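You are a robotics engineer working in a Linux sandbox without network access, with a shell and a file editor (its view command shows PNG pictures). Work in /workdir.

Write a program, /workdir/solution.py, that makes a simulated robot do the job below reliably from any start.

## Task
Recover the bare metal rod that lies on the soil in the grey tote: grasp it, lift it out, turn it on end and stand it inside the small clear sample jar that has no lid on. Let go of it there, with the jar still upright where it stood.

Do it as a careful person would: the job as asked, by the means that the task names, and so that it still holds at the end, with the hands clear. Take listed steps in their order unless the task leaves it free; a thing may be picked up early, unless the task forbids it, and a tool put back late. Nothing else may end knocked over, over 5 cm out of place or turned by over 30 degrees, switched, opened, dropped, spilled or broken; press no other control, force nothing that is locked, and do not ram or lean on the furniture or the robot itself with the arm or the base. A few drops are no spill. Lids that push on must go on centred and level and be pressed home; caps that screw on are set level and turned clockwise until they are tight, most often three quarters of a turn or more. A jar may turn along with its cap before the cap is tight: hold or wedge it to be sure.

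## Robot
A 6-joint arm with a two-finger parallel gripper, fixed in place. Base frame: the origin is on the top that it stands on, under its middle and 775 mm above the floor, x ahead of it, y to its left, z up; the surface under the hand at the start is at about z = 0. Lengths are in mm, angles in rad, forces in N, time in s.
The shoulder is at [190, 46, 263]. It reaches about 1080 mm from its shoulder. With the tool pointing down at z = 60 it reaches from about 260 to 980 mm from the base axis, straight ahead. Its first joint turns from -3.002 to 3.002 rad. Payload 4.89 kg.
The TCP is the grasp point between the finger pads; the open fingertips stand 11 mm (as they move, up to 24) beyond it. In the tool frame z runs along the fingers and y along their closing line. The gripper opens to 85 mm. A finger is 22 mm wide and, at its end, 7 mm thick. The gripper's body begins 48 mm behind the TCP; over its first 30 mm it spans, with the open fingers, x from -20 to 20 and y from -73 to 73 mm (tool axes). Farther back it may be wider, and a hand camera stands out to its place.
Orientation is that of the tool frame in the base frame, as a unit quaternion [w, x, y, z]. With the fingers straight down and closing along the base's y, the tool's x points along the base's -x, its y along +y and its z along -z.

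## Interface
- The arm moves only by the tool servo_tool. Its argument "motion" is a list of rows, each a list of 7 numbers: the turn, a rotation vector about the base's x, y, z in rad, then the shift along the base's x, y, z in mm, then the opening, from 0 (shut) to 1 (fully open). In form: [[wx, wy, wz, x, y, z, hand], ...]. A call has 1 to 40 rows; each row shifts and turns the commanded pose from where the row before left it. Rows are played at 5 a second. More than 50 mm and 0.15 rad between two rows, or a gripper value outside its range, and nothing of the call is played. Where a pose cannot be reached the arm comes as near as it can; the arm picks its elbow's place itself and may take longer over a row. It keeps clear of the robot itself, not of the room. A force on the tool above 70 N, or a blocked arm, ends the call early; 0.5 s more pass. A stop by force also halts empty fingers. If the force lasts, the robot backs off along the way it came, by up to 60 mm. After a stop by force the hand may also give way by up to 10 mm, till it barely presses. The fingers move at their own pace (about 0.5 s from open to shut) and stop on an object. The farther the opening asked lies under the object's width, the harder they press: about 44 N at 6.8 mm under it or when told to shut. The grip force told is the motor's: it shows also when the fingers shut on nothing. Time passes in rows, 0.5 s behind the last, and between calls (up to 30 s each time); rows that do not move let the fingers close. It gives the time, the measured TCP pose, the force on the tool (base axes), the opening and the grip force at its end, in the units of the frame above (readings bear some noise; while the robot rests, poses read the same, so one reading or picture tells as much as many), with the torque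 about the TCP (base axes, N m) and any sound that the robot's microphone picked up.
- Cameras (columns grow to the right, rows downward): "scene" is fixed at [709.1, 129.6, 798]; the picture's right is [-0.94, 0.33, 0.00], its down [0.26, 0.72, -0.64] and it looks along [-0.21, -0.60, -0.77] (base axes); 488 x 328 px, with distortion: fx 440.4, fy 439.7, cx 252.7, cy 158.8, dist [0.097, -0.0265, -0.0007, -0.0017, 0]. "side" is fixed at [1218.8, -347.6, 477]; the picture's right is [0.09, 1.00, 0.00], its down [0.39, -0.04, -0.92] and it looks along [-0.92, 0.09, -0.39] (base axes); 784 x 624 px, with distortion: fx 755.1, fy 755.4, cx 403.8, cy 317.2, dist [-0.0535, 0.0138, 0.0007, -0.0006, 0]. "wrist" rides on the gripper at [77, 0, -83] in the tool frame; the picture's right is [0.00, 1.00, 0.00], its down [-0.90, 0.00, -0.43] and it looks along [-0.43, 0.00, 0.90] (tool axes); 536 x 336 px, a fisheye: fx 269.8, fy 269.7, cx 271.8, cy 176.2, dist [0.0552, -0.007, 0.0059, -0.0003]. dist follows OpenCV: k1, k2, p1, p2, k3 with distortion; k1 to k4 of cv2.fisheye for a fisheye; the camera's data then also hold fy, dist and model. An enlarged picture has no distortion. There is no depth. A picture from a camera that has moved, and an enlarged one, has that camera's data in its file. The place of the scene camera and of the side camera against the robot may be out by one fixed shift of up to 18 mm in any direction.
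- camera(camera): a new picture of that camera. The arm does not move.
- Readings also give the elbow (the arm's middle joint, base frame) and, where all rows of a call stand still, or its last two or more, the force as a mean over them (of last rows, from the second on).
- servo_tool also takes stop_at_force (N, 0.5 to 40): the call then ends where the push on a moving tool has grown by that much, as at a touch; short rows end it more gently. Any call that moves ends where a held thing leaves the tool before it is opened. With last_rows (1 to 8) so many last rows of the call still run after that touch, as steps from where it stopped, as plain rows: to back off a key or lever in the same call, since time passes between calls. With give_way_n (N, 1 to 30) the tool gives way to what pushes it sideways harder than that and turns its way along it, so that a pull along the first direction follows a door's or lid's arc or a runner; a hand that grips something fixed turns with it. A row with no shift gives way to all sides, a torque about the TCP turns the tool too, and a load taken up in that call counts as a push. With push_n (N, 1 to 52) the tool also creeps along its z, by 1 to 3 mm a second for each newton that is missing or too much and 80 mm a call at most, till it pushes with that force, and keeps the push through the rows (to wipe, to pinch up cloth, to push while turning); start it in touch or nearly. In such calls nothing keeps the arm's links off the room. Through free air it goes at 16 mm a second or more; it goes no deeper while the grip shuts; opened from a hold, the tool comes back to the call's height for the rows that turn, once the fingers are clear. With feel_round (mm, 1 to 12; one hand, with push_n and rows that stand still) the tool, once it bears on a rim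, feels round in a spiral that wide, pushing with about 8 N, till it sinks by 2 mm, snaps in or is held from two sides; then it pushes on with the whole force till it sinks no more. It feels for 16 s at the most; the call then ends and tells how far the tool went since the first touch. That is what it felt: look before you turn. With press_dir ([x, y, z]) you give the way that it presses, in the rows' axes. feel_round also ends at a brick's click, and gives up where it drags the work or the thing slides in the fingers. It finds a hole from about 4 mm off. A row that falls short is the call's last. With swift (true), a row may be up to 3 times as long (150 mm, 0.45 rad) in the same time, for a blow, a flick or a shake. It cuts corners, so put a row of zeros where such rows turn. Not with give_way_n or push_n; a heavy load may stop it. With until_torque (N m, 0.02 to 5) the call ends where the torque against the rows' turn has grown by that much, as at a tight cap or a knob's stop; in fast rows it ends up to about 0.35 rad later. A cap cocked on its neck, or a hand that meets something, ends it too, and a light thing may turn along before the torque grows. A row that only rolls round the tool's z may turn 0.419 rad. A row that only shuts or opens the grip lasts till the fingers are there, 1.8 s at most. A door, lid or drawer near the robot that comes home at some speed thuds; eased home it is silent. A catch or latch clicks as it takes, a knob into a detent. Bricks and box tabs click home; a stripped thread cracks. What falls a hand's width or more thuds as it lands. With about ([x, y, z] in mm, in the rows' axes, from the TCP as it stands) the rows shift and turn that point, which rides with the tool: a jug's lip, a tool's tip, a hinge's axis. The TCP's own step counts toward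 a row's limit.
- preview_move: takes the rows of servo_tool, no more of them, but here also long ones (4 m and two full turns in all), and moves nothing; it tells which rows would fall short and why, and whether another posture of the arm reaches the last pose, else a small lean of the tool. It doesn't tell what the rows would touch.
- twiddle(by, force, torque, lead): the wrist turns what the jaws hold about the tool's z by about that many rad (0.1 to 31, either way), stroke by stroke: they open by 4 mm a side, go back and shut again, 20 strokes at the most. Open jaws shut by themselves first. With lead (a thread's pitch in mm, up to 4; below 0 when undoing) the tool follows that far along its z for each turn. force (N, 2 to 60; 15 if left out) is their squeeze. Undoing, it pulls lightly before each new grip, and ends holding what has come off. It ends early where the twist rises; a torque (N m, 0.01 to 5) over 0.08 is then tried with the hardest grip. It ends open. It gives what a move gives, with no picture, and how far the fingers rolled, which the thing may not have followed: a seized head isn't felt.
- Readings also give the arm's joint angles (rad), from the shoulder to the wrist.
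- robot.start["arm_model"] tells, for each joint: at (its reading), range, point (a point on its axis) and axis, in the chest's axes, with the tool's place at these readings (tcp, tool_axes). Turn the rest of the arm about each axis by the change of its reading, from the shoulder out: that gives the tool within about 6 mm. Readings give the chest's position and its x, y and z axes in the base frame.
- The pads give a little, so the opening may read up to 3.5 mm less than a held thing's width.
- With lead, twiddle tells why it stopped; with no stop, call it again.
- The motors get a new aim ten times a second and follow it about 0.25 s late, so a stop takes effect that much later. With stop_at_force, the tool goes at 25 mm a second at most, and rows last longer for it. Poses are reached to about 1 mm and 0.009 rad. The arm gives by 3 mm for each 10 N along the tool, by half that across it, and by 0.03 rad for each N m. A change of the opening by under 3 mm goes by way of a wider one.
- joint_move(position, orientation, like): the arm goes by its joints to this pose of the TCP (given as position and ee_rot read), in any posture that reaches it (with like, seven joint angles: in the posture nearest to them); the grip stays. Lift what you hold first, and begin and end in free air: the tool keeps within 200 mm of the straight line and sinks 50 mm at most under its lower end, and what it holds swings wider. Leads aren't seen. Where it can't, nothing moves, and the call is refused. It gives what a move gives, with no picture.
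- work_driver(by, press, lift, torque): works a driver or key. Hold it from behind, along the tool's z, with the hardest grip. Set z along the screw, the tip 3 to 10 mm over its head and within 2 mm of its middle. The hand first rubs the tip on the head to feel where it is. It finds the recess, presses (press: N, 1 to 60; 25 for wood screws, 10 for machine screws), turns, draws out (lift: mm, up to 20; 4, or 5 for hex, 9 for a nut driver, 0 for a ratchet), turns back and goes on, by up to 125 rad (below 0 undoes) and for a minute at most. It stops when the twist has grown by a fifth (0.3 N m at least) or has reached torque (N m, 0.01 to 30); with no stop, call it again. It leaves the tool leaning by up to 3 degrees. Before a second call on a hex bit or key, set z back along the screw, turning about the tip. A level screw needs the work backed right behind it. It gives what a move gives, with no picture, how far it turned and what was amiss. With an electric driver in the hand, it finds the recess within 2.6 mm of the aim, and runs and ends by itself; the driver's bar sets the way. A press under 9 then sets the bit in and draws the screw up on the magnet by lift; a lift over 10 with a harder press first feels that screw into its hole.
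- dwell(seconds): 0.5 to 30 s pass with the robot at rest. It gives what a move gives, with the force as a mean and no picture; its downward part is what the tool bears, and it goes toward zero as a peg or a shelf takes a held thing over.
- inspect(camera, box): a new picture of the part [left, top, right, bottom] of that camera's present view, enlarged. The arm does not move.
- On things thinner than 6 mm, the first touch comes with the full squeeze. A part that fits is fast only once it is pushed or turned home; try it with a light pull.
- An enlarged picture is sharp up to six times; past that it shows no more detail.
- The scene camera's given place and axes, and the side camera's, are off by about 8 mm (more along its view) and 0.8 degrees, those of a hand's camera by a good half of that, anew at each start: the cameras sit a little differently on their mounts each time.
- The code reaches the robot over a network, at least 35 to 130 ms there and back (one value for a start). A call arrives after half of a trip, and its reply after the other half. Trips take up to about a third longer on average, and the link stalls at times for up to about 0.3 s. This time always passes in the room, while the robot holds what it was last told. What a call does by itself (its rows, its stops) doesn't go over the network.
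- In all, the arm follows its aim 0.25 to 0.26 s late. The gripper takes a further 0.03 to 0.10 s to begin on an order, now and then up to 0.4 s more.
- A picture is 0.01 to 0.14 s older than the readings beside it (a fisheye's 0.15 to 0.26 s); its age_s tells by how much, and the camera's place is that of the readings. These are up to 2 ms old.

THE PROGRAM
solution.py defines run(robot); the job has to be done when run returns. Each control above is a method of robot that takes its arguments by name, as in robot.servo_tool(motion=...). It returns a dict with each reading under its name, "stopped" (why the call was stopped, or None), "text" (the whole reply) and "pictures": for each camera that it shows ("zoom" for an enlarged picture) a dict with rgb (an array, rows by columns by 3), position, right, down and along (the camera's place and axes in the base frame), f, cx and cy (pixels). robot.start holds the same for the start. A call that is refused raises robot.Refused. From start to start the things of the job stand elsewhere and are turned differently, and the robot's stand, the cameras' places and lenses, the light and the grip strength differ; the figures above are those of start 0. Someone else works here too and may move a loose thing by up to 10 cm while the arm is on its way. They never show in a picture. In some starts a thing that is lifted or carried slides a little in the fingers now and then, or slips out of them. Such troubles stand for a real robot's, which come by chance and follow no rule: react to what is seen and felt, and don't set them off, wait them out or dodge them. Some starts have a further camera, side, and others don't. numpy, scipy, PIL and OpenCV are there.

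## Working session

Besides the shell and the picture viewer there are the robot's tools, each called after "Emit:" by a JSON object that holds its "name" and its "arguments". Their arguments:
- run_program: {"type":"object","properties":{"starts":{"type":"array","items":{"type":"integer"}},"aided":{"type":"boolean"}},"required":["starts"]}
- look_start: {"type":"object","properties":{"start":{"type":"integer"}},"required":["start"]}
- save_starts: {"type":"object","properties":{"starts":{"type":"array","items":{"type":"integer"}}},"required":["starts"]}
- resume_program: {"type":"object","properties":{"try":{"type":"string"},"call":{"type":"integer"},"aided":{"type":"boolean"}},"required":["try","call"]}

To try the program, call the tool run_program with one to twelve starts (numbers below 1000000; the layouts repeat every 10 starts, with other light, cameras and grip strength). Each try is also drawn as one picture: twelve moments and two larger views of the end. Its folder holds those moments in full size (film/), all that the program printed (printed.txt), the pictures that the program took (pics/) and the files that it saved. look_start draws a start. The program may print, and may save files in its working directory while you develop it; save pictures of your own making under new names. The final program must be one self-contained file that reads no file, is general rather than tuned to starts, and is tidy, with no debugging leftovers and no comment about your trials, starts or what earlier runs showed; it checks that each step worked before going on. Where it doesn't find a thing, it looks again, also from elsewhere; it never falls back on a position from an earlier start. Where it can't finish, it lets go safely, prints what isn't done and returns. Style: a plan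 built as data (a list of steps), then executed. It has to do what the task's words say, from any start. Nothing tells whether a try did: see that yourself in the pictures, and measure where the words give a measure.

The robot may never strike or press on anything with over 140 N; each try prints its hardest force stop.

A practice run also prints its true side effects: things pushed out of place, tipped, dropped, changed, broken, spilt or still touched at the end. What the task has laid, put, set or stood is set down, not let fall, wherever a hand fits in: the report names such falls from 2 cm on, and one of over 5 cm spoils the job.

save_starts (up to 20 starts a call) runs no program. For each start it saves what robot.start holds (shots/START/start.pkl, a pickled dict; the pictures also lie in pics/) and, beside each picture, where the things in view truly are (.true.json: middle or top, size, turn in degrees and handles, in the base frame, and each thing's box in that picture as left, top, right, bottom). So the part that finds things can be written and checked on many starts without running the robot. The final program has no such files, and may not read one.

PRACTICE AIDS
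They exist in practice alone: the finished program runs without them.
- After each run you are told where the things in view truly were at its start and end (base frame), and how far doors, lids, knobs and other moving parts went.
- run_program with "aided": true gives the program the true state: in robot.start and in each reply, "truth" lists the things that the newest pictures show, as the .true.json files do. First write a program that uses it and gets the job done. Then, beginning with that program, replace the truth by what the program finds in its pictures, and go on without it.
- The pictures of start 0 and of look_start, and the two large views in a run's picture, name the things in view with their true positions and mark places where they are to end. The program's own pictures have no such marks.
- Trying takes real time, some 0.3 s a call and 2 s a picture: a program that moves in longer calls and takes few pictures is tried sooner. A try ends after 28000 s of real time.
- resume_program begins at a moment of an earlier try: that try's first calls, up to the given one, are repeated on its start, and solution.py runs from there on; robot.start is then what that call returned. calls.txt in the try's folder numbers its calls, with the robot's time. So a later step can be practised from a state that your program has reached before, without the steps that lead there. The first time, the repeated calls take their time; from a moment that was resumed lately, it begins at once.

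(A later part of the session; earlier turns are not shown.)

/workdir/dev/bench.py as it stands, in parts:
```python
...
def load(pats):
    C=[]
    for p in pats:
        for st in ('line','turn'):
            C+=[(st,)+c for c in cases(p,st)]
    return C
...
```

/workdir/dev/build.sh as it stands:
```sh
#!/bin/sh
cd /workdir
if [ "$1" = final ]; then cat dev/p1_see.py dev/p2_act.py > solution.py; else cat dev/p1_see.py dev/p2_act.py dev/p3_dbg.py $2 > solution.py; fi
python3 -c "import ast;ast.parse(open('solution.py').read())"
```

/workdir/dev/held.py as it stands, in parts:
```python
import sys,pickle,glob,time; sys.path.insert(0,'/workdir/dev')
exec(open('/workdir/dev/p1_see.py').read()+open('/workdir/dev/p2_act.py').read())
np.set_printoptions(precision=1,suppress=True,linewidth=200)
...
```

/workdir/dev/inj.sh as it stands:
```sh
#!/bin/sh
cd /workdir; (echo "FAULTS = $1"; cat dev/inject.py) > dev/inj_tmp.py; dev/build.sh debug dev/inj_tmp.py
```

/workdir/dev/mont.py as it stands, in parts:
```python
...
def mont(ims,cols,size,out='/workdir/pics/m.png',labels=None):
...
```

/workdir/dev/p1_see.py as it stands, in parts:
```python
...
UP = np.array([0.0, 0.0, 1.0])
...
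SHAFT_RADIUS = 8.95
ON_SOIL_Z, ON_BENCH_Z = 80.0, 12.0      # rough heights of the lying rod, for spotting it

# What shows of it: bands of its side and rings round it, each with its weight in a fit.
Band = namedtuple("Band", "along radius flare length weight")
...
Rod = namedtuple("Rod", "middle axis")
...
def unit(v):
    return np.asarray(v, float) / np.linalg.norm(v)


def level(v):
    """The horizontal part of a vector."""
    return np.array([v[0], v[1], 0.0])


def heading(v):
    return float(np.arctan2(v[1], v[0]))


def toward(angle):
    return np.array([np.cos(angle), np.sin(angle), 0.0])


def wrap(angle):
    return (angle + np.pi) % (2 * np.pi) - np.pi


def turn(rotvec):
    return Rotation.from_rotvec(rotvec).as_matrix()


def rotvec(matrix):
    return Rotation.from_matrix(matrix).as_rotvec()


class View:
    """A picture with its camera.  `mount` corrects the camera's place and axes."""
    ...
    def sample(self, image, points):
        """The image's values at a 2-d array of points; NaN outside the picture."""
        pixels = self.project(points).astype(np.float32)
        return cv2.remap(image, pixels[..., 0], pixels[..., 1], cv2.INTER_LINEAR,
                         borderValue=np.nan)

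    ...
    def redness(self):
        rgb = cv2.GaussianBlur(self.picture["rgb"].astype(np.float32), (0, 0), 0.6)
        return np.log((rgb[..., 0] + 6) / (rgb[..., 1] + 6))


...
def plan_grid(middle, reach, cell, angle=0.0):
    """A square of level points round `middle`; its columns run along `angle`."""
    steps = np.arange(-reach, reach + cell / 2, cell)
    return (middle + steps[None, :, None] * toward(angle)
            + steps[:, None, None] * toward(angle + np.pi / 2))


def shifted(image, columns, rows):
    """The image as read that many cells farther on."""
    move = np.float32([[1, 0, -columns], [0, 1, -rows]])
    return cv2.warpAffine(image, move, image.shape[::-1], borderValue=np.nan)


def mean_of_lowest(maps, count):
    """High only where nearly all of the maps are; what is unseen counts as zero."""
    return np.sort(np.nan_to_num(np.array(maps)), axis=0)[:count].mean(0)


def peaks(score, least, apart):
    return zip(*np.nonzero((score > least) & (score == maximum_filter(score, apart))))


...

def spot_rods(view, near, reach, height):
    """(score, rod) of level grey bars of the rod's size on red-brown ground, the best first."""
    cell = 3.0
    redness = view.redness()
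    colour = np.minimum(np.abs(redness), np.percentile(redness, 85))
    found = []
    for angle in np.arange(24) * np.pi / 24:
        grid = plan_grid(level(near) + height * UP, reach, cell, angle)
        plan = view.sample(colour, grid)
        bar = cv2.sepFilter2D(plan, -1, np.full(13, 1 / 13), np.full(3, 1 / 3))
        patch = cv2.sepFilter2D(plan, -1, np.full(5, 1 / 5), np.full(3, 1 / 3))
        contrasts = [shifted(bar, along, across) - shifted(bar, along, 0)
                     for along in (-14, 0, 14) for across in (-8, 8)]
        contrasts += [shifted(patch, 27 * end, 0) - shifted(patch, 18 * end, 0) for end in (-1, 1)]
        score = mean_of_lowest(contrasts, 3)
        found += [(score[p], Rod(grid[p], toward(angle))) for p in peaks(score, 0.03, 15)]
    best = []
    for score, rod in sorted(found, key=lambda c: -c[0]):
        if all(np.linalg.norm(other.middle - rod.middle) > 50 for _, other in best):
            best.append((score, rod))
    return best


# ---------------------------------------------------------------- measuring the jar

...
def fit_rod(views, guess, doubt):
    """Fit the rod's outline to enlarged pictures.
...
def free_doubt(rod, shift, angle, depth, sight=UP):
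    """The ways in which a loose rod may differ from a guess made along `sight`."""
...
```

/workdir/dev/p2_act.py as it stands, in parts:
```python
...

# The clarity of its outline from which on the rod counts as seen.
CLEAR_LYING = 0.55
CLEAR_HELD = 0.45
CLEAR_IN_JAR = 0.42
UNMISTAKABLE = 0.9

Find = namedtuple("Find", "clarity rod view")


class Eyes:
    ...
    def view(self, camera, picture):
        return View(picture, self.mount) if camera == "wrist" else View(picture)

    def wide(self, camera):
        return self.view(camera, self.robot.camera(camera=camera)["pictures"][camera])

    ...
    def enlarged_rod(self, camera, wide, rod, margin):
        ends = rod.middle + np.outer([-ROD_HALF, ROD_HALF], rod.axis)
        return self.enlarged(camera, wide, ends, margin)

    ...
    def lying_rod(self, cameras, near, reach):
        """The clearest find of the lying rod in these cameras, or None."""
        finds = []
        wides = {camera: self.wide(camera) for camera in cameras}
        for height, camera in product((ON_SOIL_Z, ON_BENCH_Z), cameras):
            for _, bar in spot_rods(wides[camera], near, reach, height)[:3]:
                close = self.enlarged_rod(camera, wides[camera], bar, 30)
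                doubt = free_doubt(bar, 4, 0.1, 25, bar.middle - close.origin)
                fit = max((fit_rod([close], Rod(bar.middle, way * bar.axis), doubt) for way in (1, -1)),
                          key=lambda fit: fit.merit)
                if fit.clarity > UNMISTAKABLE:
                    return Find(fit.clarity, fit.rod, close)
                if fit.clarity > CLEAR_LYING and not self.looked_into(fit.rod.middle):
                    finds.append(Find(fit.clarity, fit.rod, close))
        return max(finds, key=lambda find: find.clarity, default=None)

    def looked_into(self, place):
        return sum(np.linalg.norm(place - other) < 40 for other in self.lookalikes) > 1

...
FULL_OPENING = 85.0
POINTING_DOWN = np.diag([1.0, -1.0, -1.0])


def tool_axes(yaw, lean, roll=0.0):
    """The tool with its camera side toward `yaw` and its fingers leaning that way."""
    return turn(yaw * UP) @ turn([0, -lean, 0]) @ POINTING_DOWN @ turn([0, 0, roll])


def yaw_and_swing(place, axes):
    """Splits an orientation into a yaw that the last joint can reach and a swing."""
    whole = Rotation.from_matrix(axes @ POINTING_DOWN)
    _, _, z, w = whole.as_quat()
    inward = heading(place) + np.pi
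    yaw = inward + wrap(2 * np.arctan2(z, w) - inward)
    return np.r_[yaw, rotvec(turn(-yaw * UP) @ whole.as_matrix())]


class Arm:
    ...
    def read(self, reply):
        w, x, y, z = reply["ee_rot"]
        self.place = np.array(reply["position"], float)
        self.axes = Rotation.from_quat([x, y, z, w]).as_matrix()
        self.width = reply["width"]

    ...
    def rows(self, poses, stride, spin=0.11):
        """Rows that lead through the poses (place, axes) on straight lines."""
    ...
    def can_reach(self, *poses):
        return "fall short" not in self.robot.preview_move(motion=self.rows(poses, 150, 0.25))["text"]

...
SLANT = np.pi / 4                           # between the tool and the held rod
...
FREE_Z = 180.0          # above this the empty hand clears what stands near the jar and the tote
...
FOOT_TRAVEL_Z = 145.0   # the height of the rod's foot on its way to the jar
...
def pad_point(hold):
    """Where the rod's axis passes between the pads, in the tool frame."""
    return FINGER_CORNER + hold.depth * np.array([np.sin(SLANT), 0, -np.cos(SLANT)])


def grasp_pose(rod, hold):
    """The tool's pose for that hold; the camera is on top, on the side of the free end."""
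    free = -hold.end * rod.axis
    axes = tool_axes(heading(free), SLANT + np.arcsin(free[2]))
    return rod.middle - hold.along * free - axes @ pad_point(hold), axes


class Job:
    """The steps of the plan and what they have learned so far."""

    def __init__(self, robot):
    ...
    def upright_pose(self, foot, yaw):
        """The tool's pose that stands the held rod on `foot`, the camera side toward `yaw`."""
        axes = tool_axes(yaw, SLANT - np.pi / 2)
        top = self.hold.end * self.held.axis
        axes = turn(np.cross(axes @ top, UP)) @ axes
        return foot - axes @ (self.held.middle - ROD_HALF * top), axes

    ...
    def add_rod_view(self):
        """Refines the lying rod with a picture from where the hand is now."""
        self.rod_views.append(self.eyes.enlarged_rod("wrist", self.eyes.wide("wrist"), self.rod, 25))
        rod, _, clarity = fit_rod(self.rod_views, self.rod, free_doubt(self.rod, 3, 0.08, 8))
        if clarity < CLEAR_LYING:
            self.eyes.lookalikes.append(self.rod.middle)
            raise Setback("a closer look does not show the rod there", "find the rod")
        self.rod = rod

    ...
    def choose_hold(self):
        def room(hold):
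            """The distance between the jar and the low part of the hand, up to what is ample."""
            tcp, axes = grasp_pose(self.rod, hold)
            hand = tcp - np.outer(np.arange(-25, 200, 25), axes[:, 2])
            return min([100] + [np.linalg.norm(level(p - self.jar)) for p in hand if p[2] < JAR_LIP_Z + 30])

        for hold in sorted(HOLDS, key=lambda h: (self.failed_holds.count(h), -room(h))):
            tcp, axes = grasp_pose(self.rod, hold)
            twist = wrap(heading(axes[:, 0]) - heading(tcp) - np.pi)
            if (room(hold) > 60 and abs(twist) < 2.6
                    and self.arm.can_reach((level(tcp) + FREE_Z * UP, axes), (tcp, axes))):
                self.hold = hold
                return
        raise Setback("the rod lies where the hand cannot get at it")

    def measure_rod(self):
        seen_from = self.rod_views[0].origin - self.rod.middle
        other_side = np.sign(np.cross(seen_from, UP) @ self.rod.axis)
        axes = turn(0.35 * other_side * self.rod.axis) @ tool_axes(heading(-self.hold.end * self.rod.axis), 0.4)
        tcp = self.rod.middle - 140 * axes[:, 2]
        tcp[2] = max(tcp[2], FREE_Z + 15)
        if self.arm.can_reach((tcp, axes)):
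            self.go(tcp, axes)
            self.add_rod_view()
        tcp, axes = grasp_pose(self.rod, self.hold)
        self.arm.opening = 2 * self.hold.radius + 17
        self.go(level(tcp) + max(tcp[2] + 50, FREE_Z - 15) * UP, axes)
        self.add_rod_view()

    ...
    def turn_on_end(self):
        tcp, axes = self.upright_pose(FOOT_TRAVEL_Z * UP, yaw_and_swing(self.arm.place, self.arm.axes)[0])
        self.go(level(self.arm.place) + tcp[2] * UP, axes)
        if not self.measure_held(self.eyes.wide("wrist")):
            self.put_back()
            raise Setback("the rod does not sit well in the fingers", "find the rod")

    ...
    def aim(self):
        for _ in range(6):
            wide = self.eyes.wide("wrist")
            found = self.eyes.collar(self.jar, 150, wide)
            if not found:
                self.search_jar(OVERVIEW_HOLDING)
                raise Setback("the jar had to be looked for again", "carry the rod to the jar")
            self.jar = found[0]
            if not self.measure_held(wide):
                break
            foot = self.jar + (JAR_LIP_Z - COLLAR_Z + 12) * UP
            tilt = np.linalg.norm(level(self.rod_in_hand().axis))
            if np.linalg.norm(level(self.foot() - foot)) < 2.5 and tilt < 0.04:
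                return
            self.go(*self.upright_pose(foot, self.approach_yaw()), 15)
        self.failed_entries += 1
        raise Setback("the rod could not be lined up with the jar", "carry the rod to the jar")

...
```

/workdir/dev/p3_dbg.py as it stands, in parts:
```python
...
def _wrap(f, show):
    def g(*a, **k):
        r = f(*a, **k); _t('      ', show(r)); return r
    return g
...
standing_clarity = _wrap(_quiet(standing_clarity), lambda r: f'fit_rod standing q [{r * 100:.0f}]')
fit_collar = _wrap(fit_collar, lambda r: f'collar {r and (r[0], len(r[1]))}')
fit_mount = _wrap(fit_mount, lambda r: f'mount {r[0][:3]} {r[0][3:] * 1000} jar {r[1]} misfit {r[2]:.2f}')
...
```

```bash
cd /workdir; awk '/INJECTED/{p=1} p' runs/010_start23/trace.txt | cut -c1-150 | head -48; cat > /tmp/a.py <<'E'
import sys; sys.path.insert(0,'/workdir/dev')
from held import *; from mont import mont
L=pickle.load(open('runs/010_start23/log.pkl','rb'))
Z=[e for e in L if 44<=e[0]<=58 and e[2]=='inspect'][-4:]+[e for e in L if e[0]==44]
L=pickle.load(open('runs/009_start57/log.pkl','rb'))
Z+=[e for e in L if e[0] in (27,28)]
L=pickle.load(open('runs/010_start22/log.pkl','rb'))
Z+=[e for e in L if e[0] in (44,)]
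mont([list(e[4]['pictures'].values())[0]['rgb'] for e in Z],4,(380,380),labels=[e[0] for e in Z])
E
python3 /tmp/a.py
```

```text
    40 t51.4 rows 16 at [626.6, -542.5, 267.5] w 0.2 F [1.2, -0.2, 0.3] INJECTED slip
  SETBACK the rod slipped out of the fingers
== see where the rod fell
    41 t52.8 rows 2 at [626.6, -542.5, 267.4] w 60.8 F [-0.1, 0.1, 0.1] 
  SETBACK the rod has to be picked up again
== find the rod
    43 t54.8 rows 7 at [585.7, -501.6, 286.3] w 85.1 F [0.3, 0.2, -0.5] 
      truth [([524.0, -610.0, 12.0], 85.0, 88), ([679.0, -636.0, 47.0], 45.0, 0)]
       spot_rods [(0.1, [807.0, -658.0, 80.0]), (0.09, [742.0, -432.0, 80.0]), (0.08, [516.0, -582.0, 80.0]), (0.07, [801.0, -547.0, 80.0])]
       fit_rod [ 826.6 -666.5   68.5] ax [-71.   70.3   3.3] q [40] m 31
       fit_rod [ 827.  -666.7   67.3] ax [ 70.4 -71.    2.4] q [45] m 42
       fit_rod [ 736.9 -431.4   85. ] ax [-67.4  73.6  -7. ] q [70] m 48
       fit_rod [ 734.8 -432.4   88.1] ax [ 67.  -73.9   6.6] q [67] m 46
       fit_rod [ 520.9 -607.9   18. ] ax [50.5 86.2 -3.9] q [32] m 39
       fit_rod [ 522.2 -611.1   12.2] ax [-56.7 -82.4   1.5] q [70] m 67
       spot_rods [(0.11, [524.0, -611.0, 12.0]), (0.07, [826.0, -448.0, 12.0]), (0.06, [779.0, -401.0, 12.0]), (0.05, [854.0, -617.0, 12.0])]
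       fit_rod [ 522.1 -609.5   12.6] ax [ 53.9  83.2 -13.4] q [37] m 43
       fit_rod [ 522.2 -611.    12.4] ax [-56.4 -82.6   0.8] q [78] m 74
       fit_rod [ 799.2 -444.3   35.9] ax [-66.9  73.9  -7.5] q [65] m 43
       fit_rod [ 813.7 -444.4   21.7] ax [ 67.9 -73.1   6.1] q [68] m 46
       fit_rod [ 758.1 -405.2   37.9] ax [-68.3  72.9  -4.6] q [61] m 41
       fit_rod [ 756.8 -402.3   36.2] ax [ 67.  -73.9   6.9] q [62] m 41
== choose a hold
== measure the rod
     52 would fall short: row 6, 7 (row 6: joint 3 at its end (1 is at the shoulder); short by 11.0 mm and 0.087 rad; no clear posture reaches the las
    53 t62.2 rows 19 at [491.8, -659.5, 165.5] w 42.6 F [0.2, -0.6, -0.1] 
       fit_rod [ 522.4 -611.    12. ] ax [-56.6 -82.4   1. ] q [23] m 50
  SETBACK a closer look does not show the rod there
== find the rod
    56 t63.9 rows 3 at [492.6, -659.1, 179.6] w 42.6 F [0.2, 1.1, 0.5] 
    58 t68.1 rows 18 at [472.9, -554.3, 271.5] w 85.2 F [0.0, -0.6, -0.5] 
       spot_rods [(0.06, [744.0, -538.0, 80.0]), (0.06, [494.0, -592.0, 80.0]), (0.05, [755.0, -597.0, 80.0]), (0.04, [683.0, -456.0, 80.0])]
       fit_rod [ 781.6 -542.7   53. ] ax [-9.8 99.5  3.3] q [22] m 33
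       fit_rod [ 783.7 -539.9   51.6] ax [  9.5 -99.5   3.7] q [20] m 16
       fit_rod [ 517.3 -616.8   14.4] ax [56.3 82.6  2.5] q [40] m 43
       fit_rod [ 494.9 -603.5   59.1] ax [-51.7 -85.1  -9.1] q [47] m 38
       fit_rod [ 734.1 -598.1   89.6] ax [-13.   97.   20.7] q [35] m 30
       fit_rod [ 768.9 -598.9   64.1] ax [ -3.1 -99.8   6. ] q [25] m 25
       spot_rods [(0.14, [529.0, -610.0, 12.0])]
       fit_rod [ 512.3 -605.1   32.6] ax [57.1 81.8  6.5] q [35] m 45
       fit_rod [ 522.2 -609.8   14.4] ax [-54.1 -84.   -2.7] q [81] m 75
== choose a hold
== measure the rod
     65 would fall short: row 6, 7 (row 6: joint 3 at its end (1 is at the shoulder); short by 5.0 mm and 0.035 rad; no clear posture reaches the last
    66 t74.5 rows 18 at [493.1, -657.3, 164.4] w 42.2 F [-0.4, -0.2, -0.1] 
       fit_rod [ 523.  -610.4   12.4] ax [-56.8 -82.2   3.5] q [26] m 54
  SETBACK a closer look does not show the rod there
== find the rod
```

View /workdir/pics/m.png

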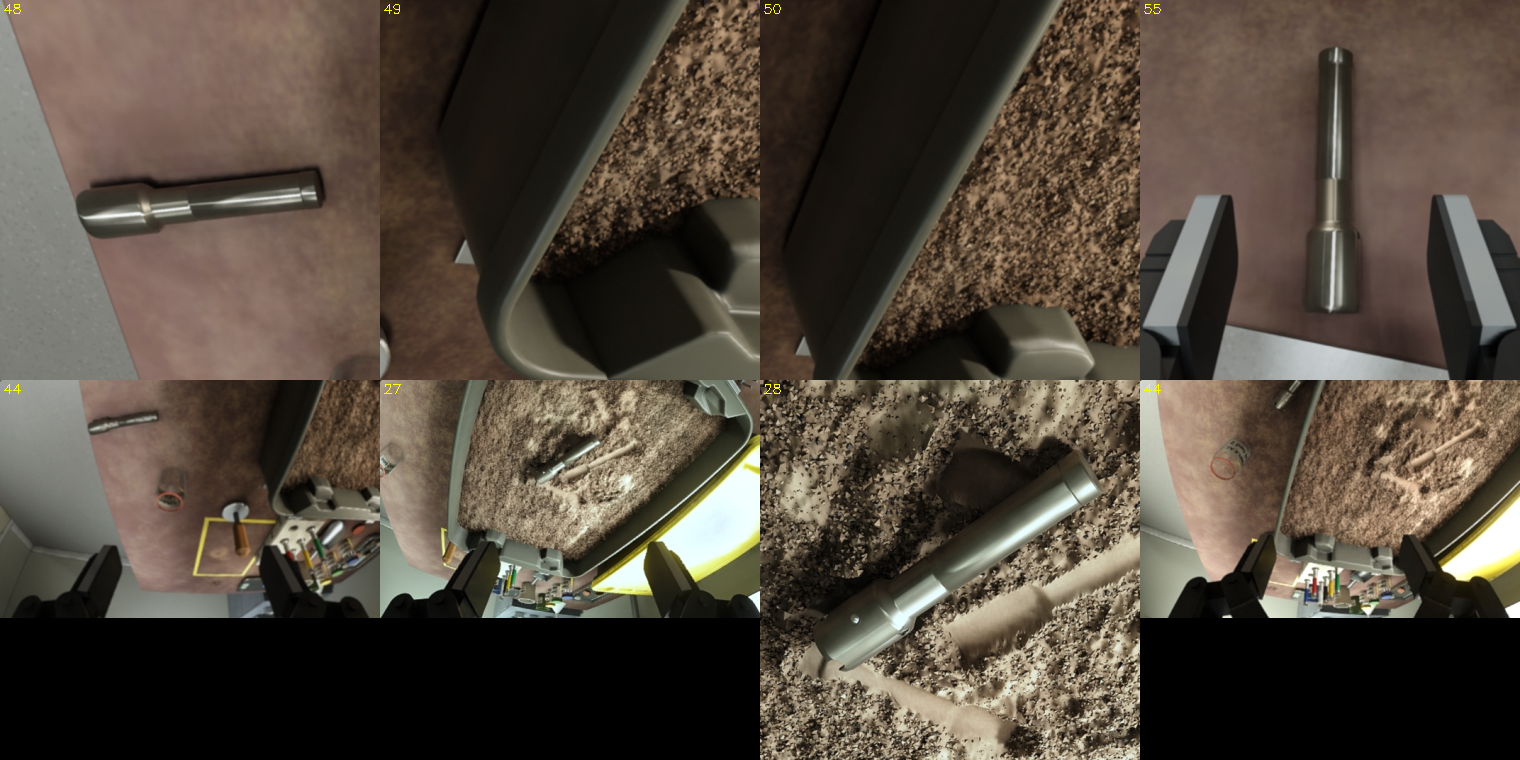

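```bash
cd /workdir; cat > dev/t4.py <<'E'
import sys; sys.path.insert(0,'/workdir/dev')
from held import *
import re
def wides(prefs):
    for pref in prefs:
        for d in sorted(glob.glob('/workdir/runs/'+pref)):
            L=pickle.load(open(d+'/log.pkl','rb'))
            for e in L:
                if e[2]=='camera' and e[1].startswith('find the rod') and e[3]['camera']=='wrist' and e[0]<80:
                    t=[t for t in e[4].get('truth',[]) if t['name']=='thick metal rod']
                    c=t[0]['centre'] if t else None
                    if c is None and d.split('/')[-1]>'011':
                        c=[float(x) for x in re.findall(r'-?[\d.]+',open(d+'/trace.txt').read().split('== grasp')[0].split('fit_rod')[-1])[:3]]
                    if c: yield d[-11:],e[0],View(e[4]['pictures']['wrist'],e[5]),np.array(c)
def spot2(view, near, reach, height, colour):
    cell = 3.0; found=[]
    for angle in np.arange(24) * np.pi / 24:
        grid = plan_grid(level(near) + height * UP, reach, cell, angle)
        plan = view.sample(colour, grid)
        bar = cv2.sepFilter2D(plan, -1, np.full(13, 1 / 13), np.full(3, 1 / 3))
        patch = cv2.sepFilter2D(plan, -1, np.full(5, 1 / 5), np.full(3, 1 / 3))
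        sides = [shifted(bar, along, across) - shifted(bar, along, 0) for along in (-14, 0, 14) for across in (-8, 8)]
        ends = [shifted(patch, 27 * end, 0) - shifted(patch, 18 * end, 0) for end in (-1, 1)]
        score=mean_of_lowest(sides+ends,2)
        found += [(score[p], Rod(grid[p], toward(angle))) for p in peaks(score, 0.02, 15)]
    best = []
    for score, rod in sorted(found, key=lambda c: -c[0]):
        if all(np.linalg.norm(other.middle - rod.middle) > 50 for _, other in best): best.append((score, rod))
        if len(best)>9: break
    return best
def cols(v):
    r=v.redness(); p=np.percentile(r,85)
    return {'abs':np.minimum(np.abs(r),p),'raw':np.minimum(r,p),'clip':np.clip(r,p-0.22,p)}
for name,n,v,c in wides(sys.argv[1:]):
    if c[2]<0: continue
    h=80 if c[2]>50 else 12; s=''
    for m,col in cols(v).items():
        b=spot2(v,c+[17,23,0],260,h,col)
        k=[i for i,(sc,rod) in enumerate(b) if np.linalg.norm(level(rod.middle-c))<25]
        o=[sc for sc,rod in b if np.linalg.norm(level(rod.middle-c))>60]
        s+=f" {m} {k[0] if k else 9} {b[k[0]][0] if k else 0:.2f} {o[0] if o else 0:.2f}"
    print(name,n,int(c[2]),f'{np.percentile(v.redness(),85):.2f}',s,flush=True)
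E
(python3 dev/t4.py '006*' '007*' '008*' > /tmp/o1.txt &  python3 dev/t4.py '009*' '010*' '011*' > /tmp/o2.txt; wait); cat /tmp/o1.txt /tmp/o2.txt | sort -k7 -n | head -22; python3 - <<'E'
import numpy as np
R=[l.split() for f in ('/tmp/o1.txt','/tmp/o2.txt') for l in open(f)]
R=[r for r in R if int(r[2])>50]
for i in (4,8,12):
    a=np.array([[float(x) for x in r[i+1:i+4]] for r in R]); print(R[0][i],len(a),'rank>0',(a[:,0]>0).sum(),'min',a[:,1].min(),'med',np.median(a[:,1]),'min margin',np.sort(a[:,1]-a[:,2])[:4].round(2),'med other',np.median(a[:,2]))
E
```

```text
010_start22 44 12 0.23  abs 9 0.00 0.09 raw 9 0.00 0.09 clip 9 0.00 0.09
009_start57 27 82 0.14  abs 0 0.05 0.04 raw 0 0.12 0.05 clip 0 0.12 0.05
010_start28 76 12 0.22  abs 3 0.07 0.08 raw 3 0.07 0.10 clip 3 0.07 0.09
010_start23 44 12 0.26  abs 0 0.08 0.00 raw 0 0.08 0.00 clip 0 0.07 0.00
010_start28 44 12 0.22  abs 0 0.08 0.07 raw 2 0.08 0.09 clip 1 0.08 0.09
008_start52 23 82 0.22  abs 0 0.11 0.05 raw 0 0.11 0.05 clip 0 0.11 0.05
11_start102 23 82 0.22  abs 0 0.11 0.08 raw 0 0.11 0.09 clip 0 0.11 0.09
11_start102 36 82 0.22  abs 0 0.11 0.05 raw 0 0.11 0.07 clip 0 0.11 0.06
007_start32 22 82 0.19  abs 0 0.12 0.05 raw 0 0.13 0.05 clip 0 0.13 0.05
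007_start35 22 82 0.20  abs 0 0.12 0.05 raw 0 0.12 0.06 clip 0 0.12 0.06
009_start55 23 82 0.24  abs 0 0.12 0.07 raw 0 0.12 0.07 clip 0 0.11 0.06
010_start23 72 12 0.24  abs 0 0.12 0.03 raw 0 0.13 0.03 clip 0 0.12 0.03
010_start28 58 12 0.23  abs 0 0.12 0.10 raw 0 0.12 0.10 clip 0 0.12 0.10
11_start100 23 83 0.24  abs 0 0.12 0.06 raw 0 0.12 0.06 clip 0 0.12 0.06
006_start28 22 82 0.21  abs 0 0.13 0.05 raw 0 0.14 0.05 clip 0 0.14 0.05
006_start29 21 82 0.26  abs 0 0.13 0.09 raw 0 0.13 0.09 clip 0 0.13 0.08
007_start30 22 82 0.27  abs 0 0.13 0.07 raw 0 0.13 0.07 clip 0 0.13 0.07
007_start36 22 82 0.21  abs 0 0.13 0.06 raw 0 0.14 0.06 clip 0 0.14 0.06
007_start40 22 82 0.25  abs 0 0.13 0.05 raw 0 0.13 0.05 clip 0 0.13 0.05
008_start42 23 82 0.26  abs 0 0.13 0.07 raw 0 0.13 0.07 clip 0 0.13 0.06
008_start43 24 82 0.23  abs 0 0.13 0.07 raw 0 0.13 0.07 clip 0 0.13 0.06
008_start45 23 82 0.28  abs 0 0.13 0.06 raw 0 0.13 0.06 clip 0 0.13 0.05
abs 73 rank>0 0 min 0.05 med 0.14 min margin [0.01 0.03 0.04 0.04] med other 0.06
raw 73 rank>0 0 min 0.11 med 0.14 min margin [0.02 0.04 0.04 0.04] med other 0.06
clip 73 rank>0 0 min 0.11 med 0.14 min margin [0.02 0.04 0.05 0.05] med other 0.06
```

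```bash
cd /workdir; cp dev/p1_see.py dev/p1_see.v3; cp dev/p2_act.py dev/p2_act.v3
python3 - <<'E'
p='dev/p1_see.py'; s=open(p).read()
s=s.replace("colour = np.minimum(np.abs(redness), np.percentile(redness, 85))","colour = np.minimum(redness, np.percentile(redness, 85))")
s=s.replace("score = mean_of_lowest(contrasts, 3)","score = mean_of_lowest(contrasts, 2)")
open(p,'w').write(s)
E
python3 - <<'E'
import glob,re,numpy as np
T={'find':[], 'look':[]};F={'find':[], 'look':[]}
for d in sorted(glob.glob('/workdir/runs/009*')+glob.glob('/workdir/runs/010*')):
    step='';truth=None;prev=None
    for l in open(d+'/trace.txt'):
        if l.startswith('=='): step=l[3:].strip(); prev=None
        if l.strip().startswith('truth'): 
            truth=np.array([float(x) for x in re.findall(r'-?[\d.]+',l)[:3]])
        if 'fit_rod' in l and step.startswith(('find the rod','look')):
            v=[float(x) for x in re.findall(r'-?\d+\.?\d*',l)]
            if prev is None: prev=v; continue
            b=max(prev,v,key=lambda x:x[7]); prev=None
            (T if np.linalg.norm(np.array(b[:3])-truth)<45 else F)[step[:4]].append((b[7],b[6],b[2],b[5],d[-2:],truth[2]))
for k in T:
    print(k,'TRUE lowest',sorted(T[k])[:14]); print(k,'FALSE highest',len(F[k]),sorted(F[k])[::-1][:14])
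E
```

```text
find TRUE lowest [(41.0, 39.0, 13.2, 1.3, '23', np.float64(12.0)), (43.0, 40.0, 14.4, 2.5, '23', np.float64(12.0)), (62.0, 68.0, 15.9, 2.7, '29', np.float64(12.0)), (67.0, 70.0, 12.2, 1.5, '23', np.float64(12.0)), (70.0, 80.0, 10.6, 3.6, '29', np.float64(12.0)), (71.0, 92.0, 86.0, 2.4, '57', np.float64(82.0)), (74.0, 78.0, 12.4, 0.8, '23', np.float64(12.0)), (75.0, 81.0, 13.0, -2.0, '23', np.float64(12.0)), (75.0, 81.0, 14.4, -2.7, '23', np.float64(12.0)), (79.0, 74.0, 6.3, -1.5, '28', np.float64(12.0)), (83.0, 102.0, 84.2, 0.7, '23', np.float64(82.0)), (87.0, 102.0, 85.5, -1.3, '62', np.float64(82.0)), (88.0, 103.0, 88.4, -3.4, '26', np.float64(82.0)), (95.0, 112.0, 82.9, -0.5, '63', np.float64(82.0))]
find FALSE highest 166 [(74.0, 86.0, 61.9, -5.0, '23', np.float64(12.0)), (69.0, 77.0, 71.8, -3.7, '23', np.float64(12.0)), (69.0, 76.0, 76.3, -2.9, '23', np.float64(12.0)), (68.0, 83.0, 34.9, -20.1, '23', np.float64(12.0)), (65.0, 97.0, 60.2, -1.0, '28', np.float64(12.0)), (65.0, 82.0, 35.6, -15.6, '23', np.float64(12.0)), (64.0, 96.0, 74.0, -2.8, '24', np.float64(47.0)), (63.0, 94.0, 24.8, 11.7, '28', np.float64(12.0)), (62.0, 92.0, 65.0, -4.0, '28', np.float64(12.0)), (60.0, 88.0, 39.6, -4.9, '28', np.float64(12.0)), (59.0, 87.0, 63.1, -5.8, '29', np.float64(12.0)), (58.0, 88.0, 106.2, 3.5, '23', np.float64(12.0)), (58.0, 76.0, 31.2, -14.1, '23', np.float64(12.0)), (58.0, 70.0, 113.9, 0.6, '23', np.float64(12.0))]
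look TRUE lowest [(88.0, 108.0, 89.7, 0.8, '27', np.float64(82.0)), (88.0, 110.0, 90.3, 2.6, '61', np.float64(82.0)), (88.0, 114.0, 88.3, -2.5, '23', np.float64(82.0)), (90.0, 101.0, 87.0, 1.1, '68', np.float64(82.0)), (91.0, 107.0, 104.6, -3.0, '26', np.float64(82.0)), (92.0, 118.0, 110.2, -0.1, '57', np.float64(82.0)), (94.0, 121.0, 77.7, 1.3, '58', np.float64(82.0)), (98.0, 114.0, 89.2, 1.7, '56', np.float64(82.0)), (99.0, 118.0, 84.7, -0.0, '24', np.float64(82.0)), (99.0, 131.0, 99.5, 2.9, '59', np.float64(82.0)), (100.0, 133.0, 94.6, 5.1, '55', np.float64(82.0)), (102.0, 118.0, 98.9, 0.5, '20', np.float64(82.0)), (103.0, 126.0, 98.2, 1.0, '63', np.float64(82.0)), (104.0, 129.0, 94.5, 2.7, '70', np.float64(82.0))]
look FALSE highest 0 []
```

```bash
cd /workdir; python3 - <<'E'
p='dev/p1_see.py'; s=open(p).read()
old=s[s.index("def spot_rods("):s.index("# ---------------------------------------------------------------- measuring the jar")]
new='''def bar_contrast(plan):
    """How much greyer than the ground all round a rod would be that lay along the rows."""
    bar = cv2.sepFilter2D(plan, -1, np.full(13, 1 / 13), np.full(3, 1 / 3))
    patch = cv2.sepFilter2D(plan, -1, np.full(5, 1 / 5), np.full(3, 1 / 3))
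    sides = [shifted(bar, along, across) - shifted(bar, along, 0) for along in (-14, 0, 14) for across in (-8, 8)]
    ends = [shifted(patch, 27 * end, 0) - shifted(patch, 18 * end, 0) for end in (-1, 1)]
    return mean_of_lowest(sides + ends, 2)


def spot_rods(view, near, reach, height):
    """(score, rod) of level grey bars of the rod's size on red-brown ground, the best first."""
    redness = view.redness()
    redness = np.minimum(redness, np.percentile(redness, 85))
    found = []
    for angle in np.arange(24) * np.pi / 24:
        grid = plan_grid(level(near) + height * UP, reach, BAR_CELL, angle)
        score = bar_contrast(view.sample(redness, grid))
        found += [(score[p], Rod(grid[p], toward(angle))) for p in peaks(score, 0.03, 15)]
    best = []
    for score, rod in sorted(found, key=lambda c: -c[0]):
        if all(np.linalg.norm(other.middle - rod.middle) > 50 for _, other in best):
            best.append((score, rod))
    return best


def greyness(view, rod):
    """How much greyer than the ground all round the picture is where this rod would be."""
    steps = BAR_CELL * np.arange(-30, 31)[:, None]
    across = unit(np.cross(rod.axis, rod.middle - view.origin))
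    return bar_contrast(view.sample(view.redness(), rod.middle + steps * rod.axis + steps[:, None] * across))[30, 30]


'''
s=s.replace(old,new).replace("ON_SOIL_Z, ON_BENCH_Z = 80.0, 12.0      # rough heights of the lying rod, for spotting it\n","ON_SOIL_Z, ON_BENCH_Z = 80.0, 12.0      # rough heights of the lying rod, for spotting it\nBAR_CELL = 3.0                          # the cell of the plans in which it is spotted\n")
open(p,'w').write(s)
E
cat > dev/t5.py <<'E'
import sys; sys.path.insert(0,'/workdir/dev')
from held import *
import re
out={}
for d in sorted(glob.glob('/workdir/runs/009*')+glob.glob('/workdir/runs/010*')):
    L=pickle.load(open(d+'/log.pkl','rb'))
    Z=[]
    for e in L:
        if e[2]=='camera': W=dict(globals().get('W',{}),**{e[3]['camera']:e})
        if e[2]=='inspect' and e[1].startswith(('find the rod','look','measure')): Z.append((e,W[e[3]['camera']]))
    step='';truth=None;prev=None;fits=[]
    for l in open(d+'/trace.txt'):
        if l.startswith('=='): step=l[3:].strip(); prev=None
        if l.strip().startswith('truth'): truth=np.array([float(x) for x in re.findall(r'-?[\d.]+',l)[:3]])
        if 'fit_rod' in l and step.startswith(('find the rod','look','measure')):
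            v=[float(x) for x in re.findall(r'-?\d+\.?\d*',l)]
            if not step.startswith('measure'):
                if prev is None: prev=v; continue
                v=max(prev,v,key=lambda x:x[7]); prev=None
            fits.append((v,truth))
    assert len(fits)==len(Z),(d,len(fits),len(Z))
    for (v,truth),(e,w) in zip(fits,Z):
        cam=e[3]['camera']; m=e[5] if cam=='wrist' else np.zeros(6)
        rod=Rod(np.array(v[:3]),unit(v[3:6]))
        g=greyness(View(w[4]['pictures'][cam],m),rod); gz=greyness(View(e[4]['pictures']['zoom'],m),rod)
        ok=np.linalg.norm(rod.middle-truth)<45
        out.setdefault((e[1][:4],ok,'bench' if truth[2]<50 and ok else ''),[]).append((round(float(g),3),round(float(gz),3),int(v[7]),int(v[6]),int(v[2]),d[-2:],e[0],cam[:2]))
for k,v in sorted(out.items()):
    v=sorted(v,reverse=not k[1]); print(k,len(v),'median',v[len(v)//2][:2]); print('   ',v[:9])
E
python3 dev/t5.py
```

```text
('find', np.False_, '') 166 median (-0.001, -0.006)
    [(0.093, 0.059, 34, 42, -13, '24', 68, 'sc'), (0.056, 0.036, 31, 41, 71, '24', 62, 'sc'), (0.051, 0.059, 29, 42, 77, '24', 63, 'sc'), (0.041, 0.055, 42, 45, 67, '23', 45, 'wr'), (0.041, 0.048, 46, 68, 21, '23', 49, 'wr'), (0.04, 0.033, 48, 70, 85, '23', 46, 'wr'), (0.039, 0.029, 35, 51, 87, '23', 156, 'si'), (0.028, 0.046, 32, 30, 70, '23', 226, 'wr'), (0.028, 0.009, 57, 80, 72, '23', 263, 'sc')]
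('find', np.True_, '') 26 median (0.12, 0.134)
    [(0.081, 0.025, 107, 125, 82, '55', 24, 'wr'), (0.102, 0.085, 111, 133, 82, '29', 27, 'wr'), (0.106, 0.111, 98, 117, 84, '59', 27, 'wr'), (0.109, 0.119, 71, 92, 86, '57', 28, 'wr'), (0.11, 0.099, 108, 130, 82, '68', 24, 'wr'), (0.11, 0.1, 100, 120, 83, '58', 24, 'wr'), (0.11, 0.125, 102, 122, 82, '21', 24, 'wr'), (0.114, 0.108, 100, 115, 85, '70', 24, 'wr'), (0.117, 0.105, 108, 128, 85, '20', 42, 'wr')]
('find', np.True_, 'bench') 9 median (0.072, 0.079)
    [(0.0, 0.09, 79, 74, 6, '28', 48, 'wr'), (0.056, 0.061, 43, 40, 14, '23', 61, 'wr'), (0.057, 0.061, 41, 39, 13, '23', 73, 'wr'), (0.072, 0.075, 74, 78, 12, '23', 48, 'wr'), (0.072, 0.079, 67, 70, 12, '23', 47, 'wr'), (0.093, 0.096, 75, 81, 14, '23', 63, 'wr'), (0.094, 0.095, 75, 81, 13, '23', 76, 'wr'), (0.189, 0.19, 62, 68, 15, '29', 49, 'wr'), (0.189, 0.192, 70, 80, 10, '29', 51, 'wr')]
('look', np.True_, '') 22 median (0.159, 0.175)
    [(0.0, 0.0, 105, 121, 88, '62', 3, 'sc'), (0.068, 0.078, 91, 107, 104, '26', 3, 'sc'), (0.078, 0.086, 94, 121, 77, '58', 3, 'sc'), (0.089, 0.096, 92, 118, 110, '57', 3, 'sc'), (0.111, 0.106, 88, 108, 89, '27', 3, 'sc'), (0.119, 0.134, 88, 114, 88, '23', 3, 'sc'), (0.127, 0.051, 98, 114, 89, '56', 3, 'sc'), (0.138, 0.072, 104, 129, 94, '70', 3, 'sc'), (0.142, 0.076, 88, 110, 90, '61', 3, 'sc')]
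('meas', np.False_, '') 8 median (-0.073, -0.078)
    [(-0.004, -0.018, 31, 42, 120, '23', 194, 'wr'), (-0.005, 0.001, 45, 49, 110, '23', 125, 'wr'), (-0.009, -0.004, 38, 47, 101, '23', 251, 'wr'), (-0.033, -0.044, 37, 55, 47, '23', 140, 'wr'), (-0.073, -0.078, 42, 15, 22, '28', 64, 'wr'), (-0.146, -0.105, 25, 21, 95, '23', 180, 'wr'), (-0.21, -0.213, 38, 21, 48, '28', 55, 'wr'), (-0.212, -0.205, 37, 19, 45, '28', 73, 'wr')]
('meas', np.True_, '') 50 median (0.163, 0.154)
    [(0.127, 0.127, 98, 125, 82, '21', 65, 'wr'), (0.13, 0.122, 86, 98, 83, '55', 32, 'wr'), (0.139, 0.137, 91, 110, 82, '29', 35, 'wr'), (0.143, 0.149, 78, 76, 81, '59', 35, 'wr'), (0.143, 0.15, 81, 83, 83, '27', 32, 'wr'), (0.143, 0.161, 95, 121, 82, '57', 33, 'wr'), (0.145, 0.14, 84, 97, 82, '57', 36, 'wr'), (0.146, 0.156, 100, 131, 82, '29', 32, 'wr'), (0.149, 0.141, 90, 102, 82, '58', 32, 'wr')]
('meas', np.True_, 'bench') 2 median (0.082, 0.102)
    [(0.072, 0.092, 50, 23, 12, '23', 55, 'wr'), (0.082, 0.102, 54, 26, 12, '23', 68, 'wr')]
```

```bash
cd /workdir; cat > dev/ik.py <<'E'
import sys; sys.path.insert(0,'/workdir/dev')
from held import *
s=pickle.load(open(sorted(glob.glob('/workdir/shots/*/start.pkl'))[0],'rb')); m=s['arm_model']
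J=[0,1,3,4,5,6]; at=np.array(m['at'])[J]; P=np.array(m['point'])[J]; A=np.array(m['axis'])[J]
def fk(q):
    R=np.eye(3); t=np.zeros(3)
    for d,p,a in zip(q-at,P,A):
        r=turn(a*d); t=t+R@(p-r@p); R=R@r
    return t+R@m['tcp']+[0,0,263], R@np.array(m['tool_axes']).T
def ik(p,R,q):
    f=least_squares(lambda q:np.r_[fk(q)[0]-p,300*rotvec(fk(q)[1]@R.T)],q); return f.x,np.abs(f.fun).max()
np.set_printoptions(precision=2)
for p in ([745,-256,100],[600,-100,100],[850,-300,100],[500,-450,30],[650,-650,30]):
    p=np.array(p,float); mid=heading(p)+np.pi-190/np.linalg.norm(p[:2]); out=[]
    q0,_=ik(p,tool_axes(heading(p)+np.pi,0),at)
    for sg in (1,-1):
        q=q0
        for tw in np.arange(0,3.15,0.1):
            q,e=ik(p,tool_axes(mid+sg*tw,min(SLANT,tw*.5)),q)
            if tw>2.65 and tw<3.05: out.append(f'{sg*tw:.1f}:{q[5]:.2f}')
    print(p,' '.join(out))
E
python3 dev/ik.py
```

```text
[ 745. -256.  100.] 2.7:-2.69 2.8:-2.79 2.9:-2.89 3.0:-2.98 -2.7:2.75 -2.8:2.85 -2.9:2.94 -3.0:3.04
[ 600. -100.  100.] 2.7:-2.61 2.8:-2.73 2.9:-2.84 3.0:-2.94 -2.7:2.71 -2.8:2.83 -2.9:2.94 -3.0:3.04
[ 850. -300.  100.] 2.7:-2.71 2.8:-2.80 2.9:-2.90 3.0:-2.99 -2.7:2.76 -2.8:2.86 -2.9:2.95 -3.0:3.04
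[ 500. -450.   30.] 2.7:-2.69 2.8:-2.80 2.9:-2.90 3.0:-3.00 -2.7:2.69 -2.8:2.80 -2.9:2.91 -3.0:3.01
[ 650. -650.   30.] 2.7:-2.73 2.8:-2.83 2.9:-2.92 3.0:-3.01 -2.7:2.74 -2.8:2.84 -2.9:2.93 -3.0:3.02
```

```bash
cd /workdir; python3 - <<'E'
p='dev/p2_act.py'; s=open(p).read()
def rep(a,b):
    global s
    assert s.count(a)==1,a
    s=s.replace(a,b)
rep('''# The clarity of its outline from which on the rod counts as seen.
CLEAR_LYING = 0.55
CLEAR_HELD = 0.45
CLEAR_IN_JAR = 0.42
UNMISTAKABLE = 0.9

Find = namedtuple("Find", "clarity rod view")
''','''# From these values on the rod counts as seen.
LIKELY, UNMISTAKABLE = 0.7, 1.0         # the likeness of a first find, in outline and colour
GREY_ENOUGH = 0.04                      # its greyness when it is looked at again
CLEAR_HELD, CLEAR_IN_JAR = 0.45, 0.42   # the clarity of its outline

Find = namedtuple("Find", "likeness rod view")
''')
rep('''        """The clearest find of the lying rod in these cameras, or None."""''','''        """The likeliest find of the lying rod in these cameras, or None."""''')
rep('''                if fit.clarity > UNMISTAKABLE:
                    return Find(fit.clarity, fit.rod, close)
                if fit.clarity > CLEAR_LYING and not self.looked_into(fit.rod.middle):
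                    finds.append(Find(fit.clarity, fit.rod, close))
        return max(finds, key=lambda find: find.clarity, default=None)
''','''                find = Find(fit.merit + 3 * greyness(wides[camera], fit.rod), fit.rod, close)
                if find.likeness > UNMISTAKABLE:
                    return find
                if find.likeness > LIKELY and not self.looked_into(fit.rod.middle):
                    finds.append(find)
        return max(finds, key=lambda find: find.likeness, default=None)
''')
rep('''POINTING_DOWN = np.diag([1.0, -1.0, -1.0])
''','''POINTING_DOWN = np.diag([1.0, -1.0, -1.0])
WRIST_OFFSET = 190.0    # how far the plane of the arm passes beside the tool
MOST_TWIST = 2.9        # of the last joint, either way
''')
rep('''def yaw_and_swing(place, axes):
    """Splits an orientation into a yaw that the last joint can reach and a swing."""
    whole = Rotation.from_matrix(axes @ POINTING_DOWN)
    _, _, z, w = whole.as_quat()
    inward = heading(place) + np.pi
    yaw = inward + wrap(2 * np.arctan2(z, w) - inward)
    return''','''def limit_twist(place, yaw, most):
    """The yaw nearest to the given one that turns the last joint by `most` at most."""
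    untwisted = heading(place) + np.pi - WRIST_OFFSET / np.linalg.norm(place[:2])
    return untwisted + np.clip(wrap(yaw - untwisted), -most, most)


def yaw_and_swing(place, axes):
    """Splits an orientation into a yaw, counted as the last joint turns, and a swing."""
    whole = Rotation.from_matrix(axes @ POINTING_DOWN)
    _, _, z, w = whole.as_quat()
    yaw = limit_twist(place, 2 * np.arctan2(z, w), np.pi)
    return''')
rep('''    """The tool's pose for that hold; the camera is on top, on the side of the free end."""
    free = -hold.end * rod.axis
    axes = tool_axes(heading(free), SLANT + np.arcsin(free[2]))
    return rod.middle - hold.along * free - axes @ pad_point(hold), axes
''','''    """The tool's pose for that hold; the camera is on top, on the side of the free end.

    Where the last joint cannot quite follow the rod, the closing fingers turn it the rest.
    """
    free = -hold.end * rod.axis
    pads = rod.middle - hold.along * free
    axes = tool_axes(limit_twist(pads, heading(free), MOST_TWIST), SLANT + np.arcsin(free[2]))
    return pads - axes @ pad_point(hold), axes
''')
rep('''        self.rod_views.append(self.eyes.enlarged_rod("wrist", self.eyes.wide("wrist"), self.rod, 25))
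        rod, _, clarity = fit_rod(self.rod_views, self.rod, free_doubt(self.rod, 3, 0.08, 8))
        if clarity < CLEAR_LYING:
''','''        wide = self.eyes.wide("wrist")
        self.rod_views.append(self.eyes.enlarged_rod("wrist", wide, self.rod, 25))
        rod = fit_rod(self.rod_views, self.rod, free_doubt(self.rod, 3, 0.08, 8)).rod
        if greyness(wide, rod) < GREY_ENOUGH:
''')
rep('''            twist = wrap(heading(axes[:, 0]) - heading(tcp) - np.pi)
            if (room(hold) > 60 and abs(twist) < 2.6
                    and self.arm.can_reach((level(tcp) + FREE_Z * UP, axes), (tcp, axes))):
''','''            if room(hold) > 60 and self.arm.can_reach((level(tcp) + FREE_Z * UP, axes), (tcp, axes)):
''')
rep('''        axes = turn(0.35 * other_side * self.rod.axis) @ tool_axes(heading(-self.hold.end * self.rod.axis), 0.4)
''','''        yaw = limit_twist(self.rod.middle, heading(-self.hold.end * self.rod.axis), MOST_TWIST - 0.3)
        axes = turn(0.35 * other_side * self.rod.axis) @ tool_axes(yaw, 0.4)
''')
rep('''        tcp, axes = self.upright_pose(FOOT_TRAVEL_Z * UP, yaw_and_swing(self.arm.place, self.arm.axes)[0])
''','''        yaw = limit_twist(self.arm.place, heading(self.arm.axes[:, 0]), 1.0)
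        tcp, axes = self.upright_pose(FOOT_TRAVEL_Z * UP, yaw)
''')
open(p,'w').write(s)
p='dev/p3_dbg.py'; s=open(p).read()
rep("fit_collar = _wrap(","greyness = _wrap(greyness, lambda r: f'grey {r:.3f}')\nfit_collar = _wrap(")
open(p,'w').write(s)
E
dev/inj.sh "{0:[('slip','turn',0.9)],1:[('relay','turn',0,0,-2.45)],2:[('relay','turn',0,0,-2.2)],3:[('relay','turn',0,0,0.9)],4:[('noside','look')],5:[('blind','look')],6:[('both','lower',9,9)],7:[('jar','carry',70,60)],8:[('shaft','choose')],9:[('rod','grasp',30,15)]}"
```

```text
(no output)
```

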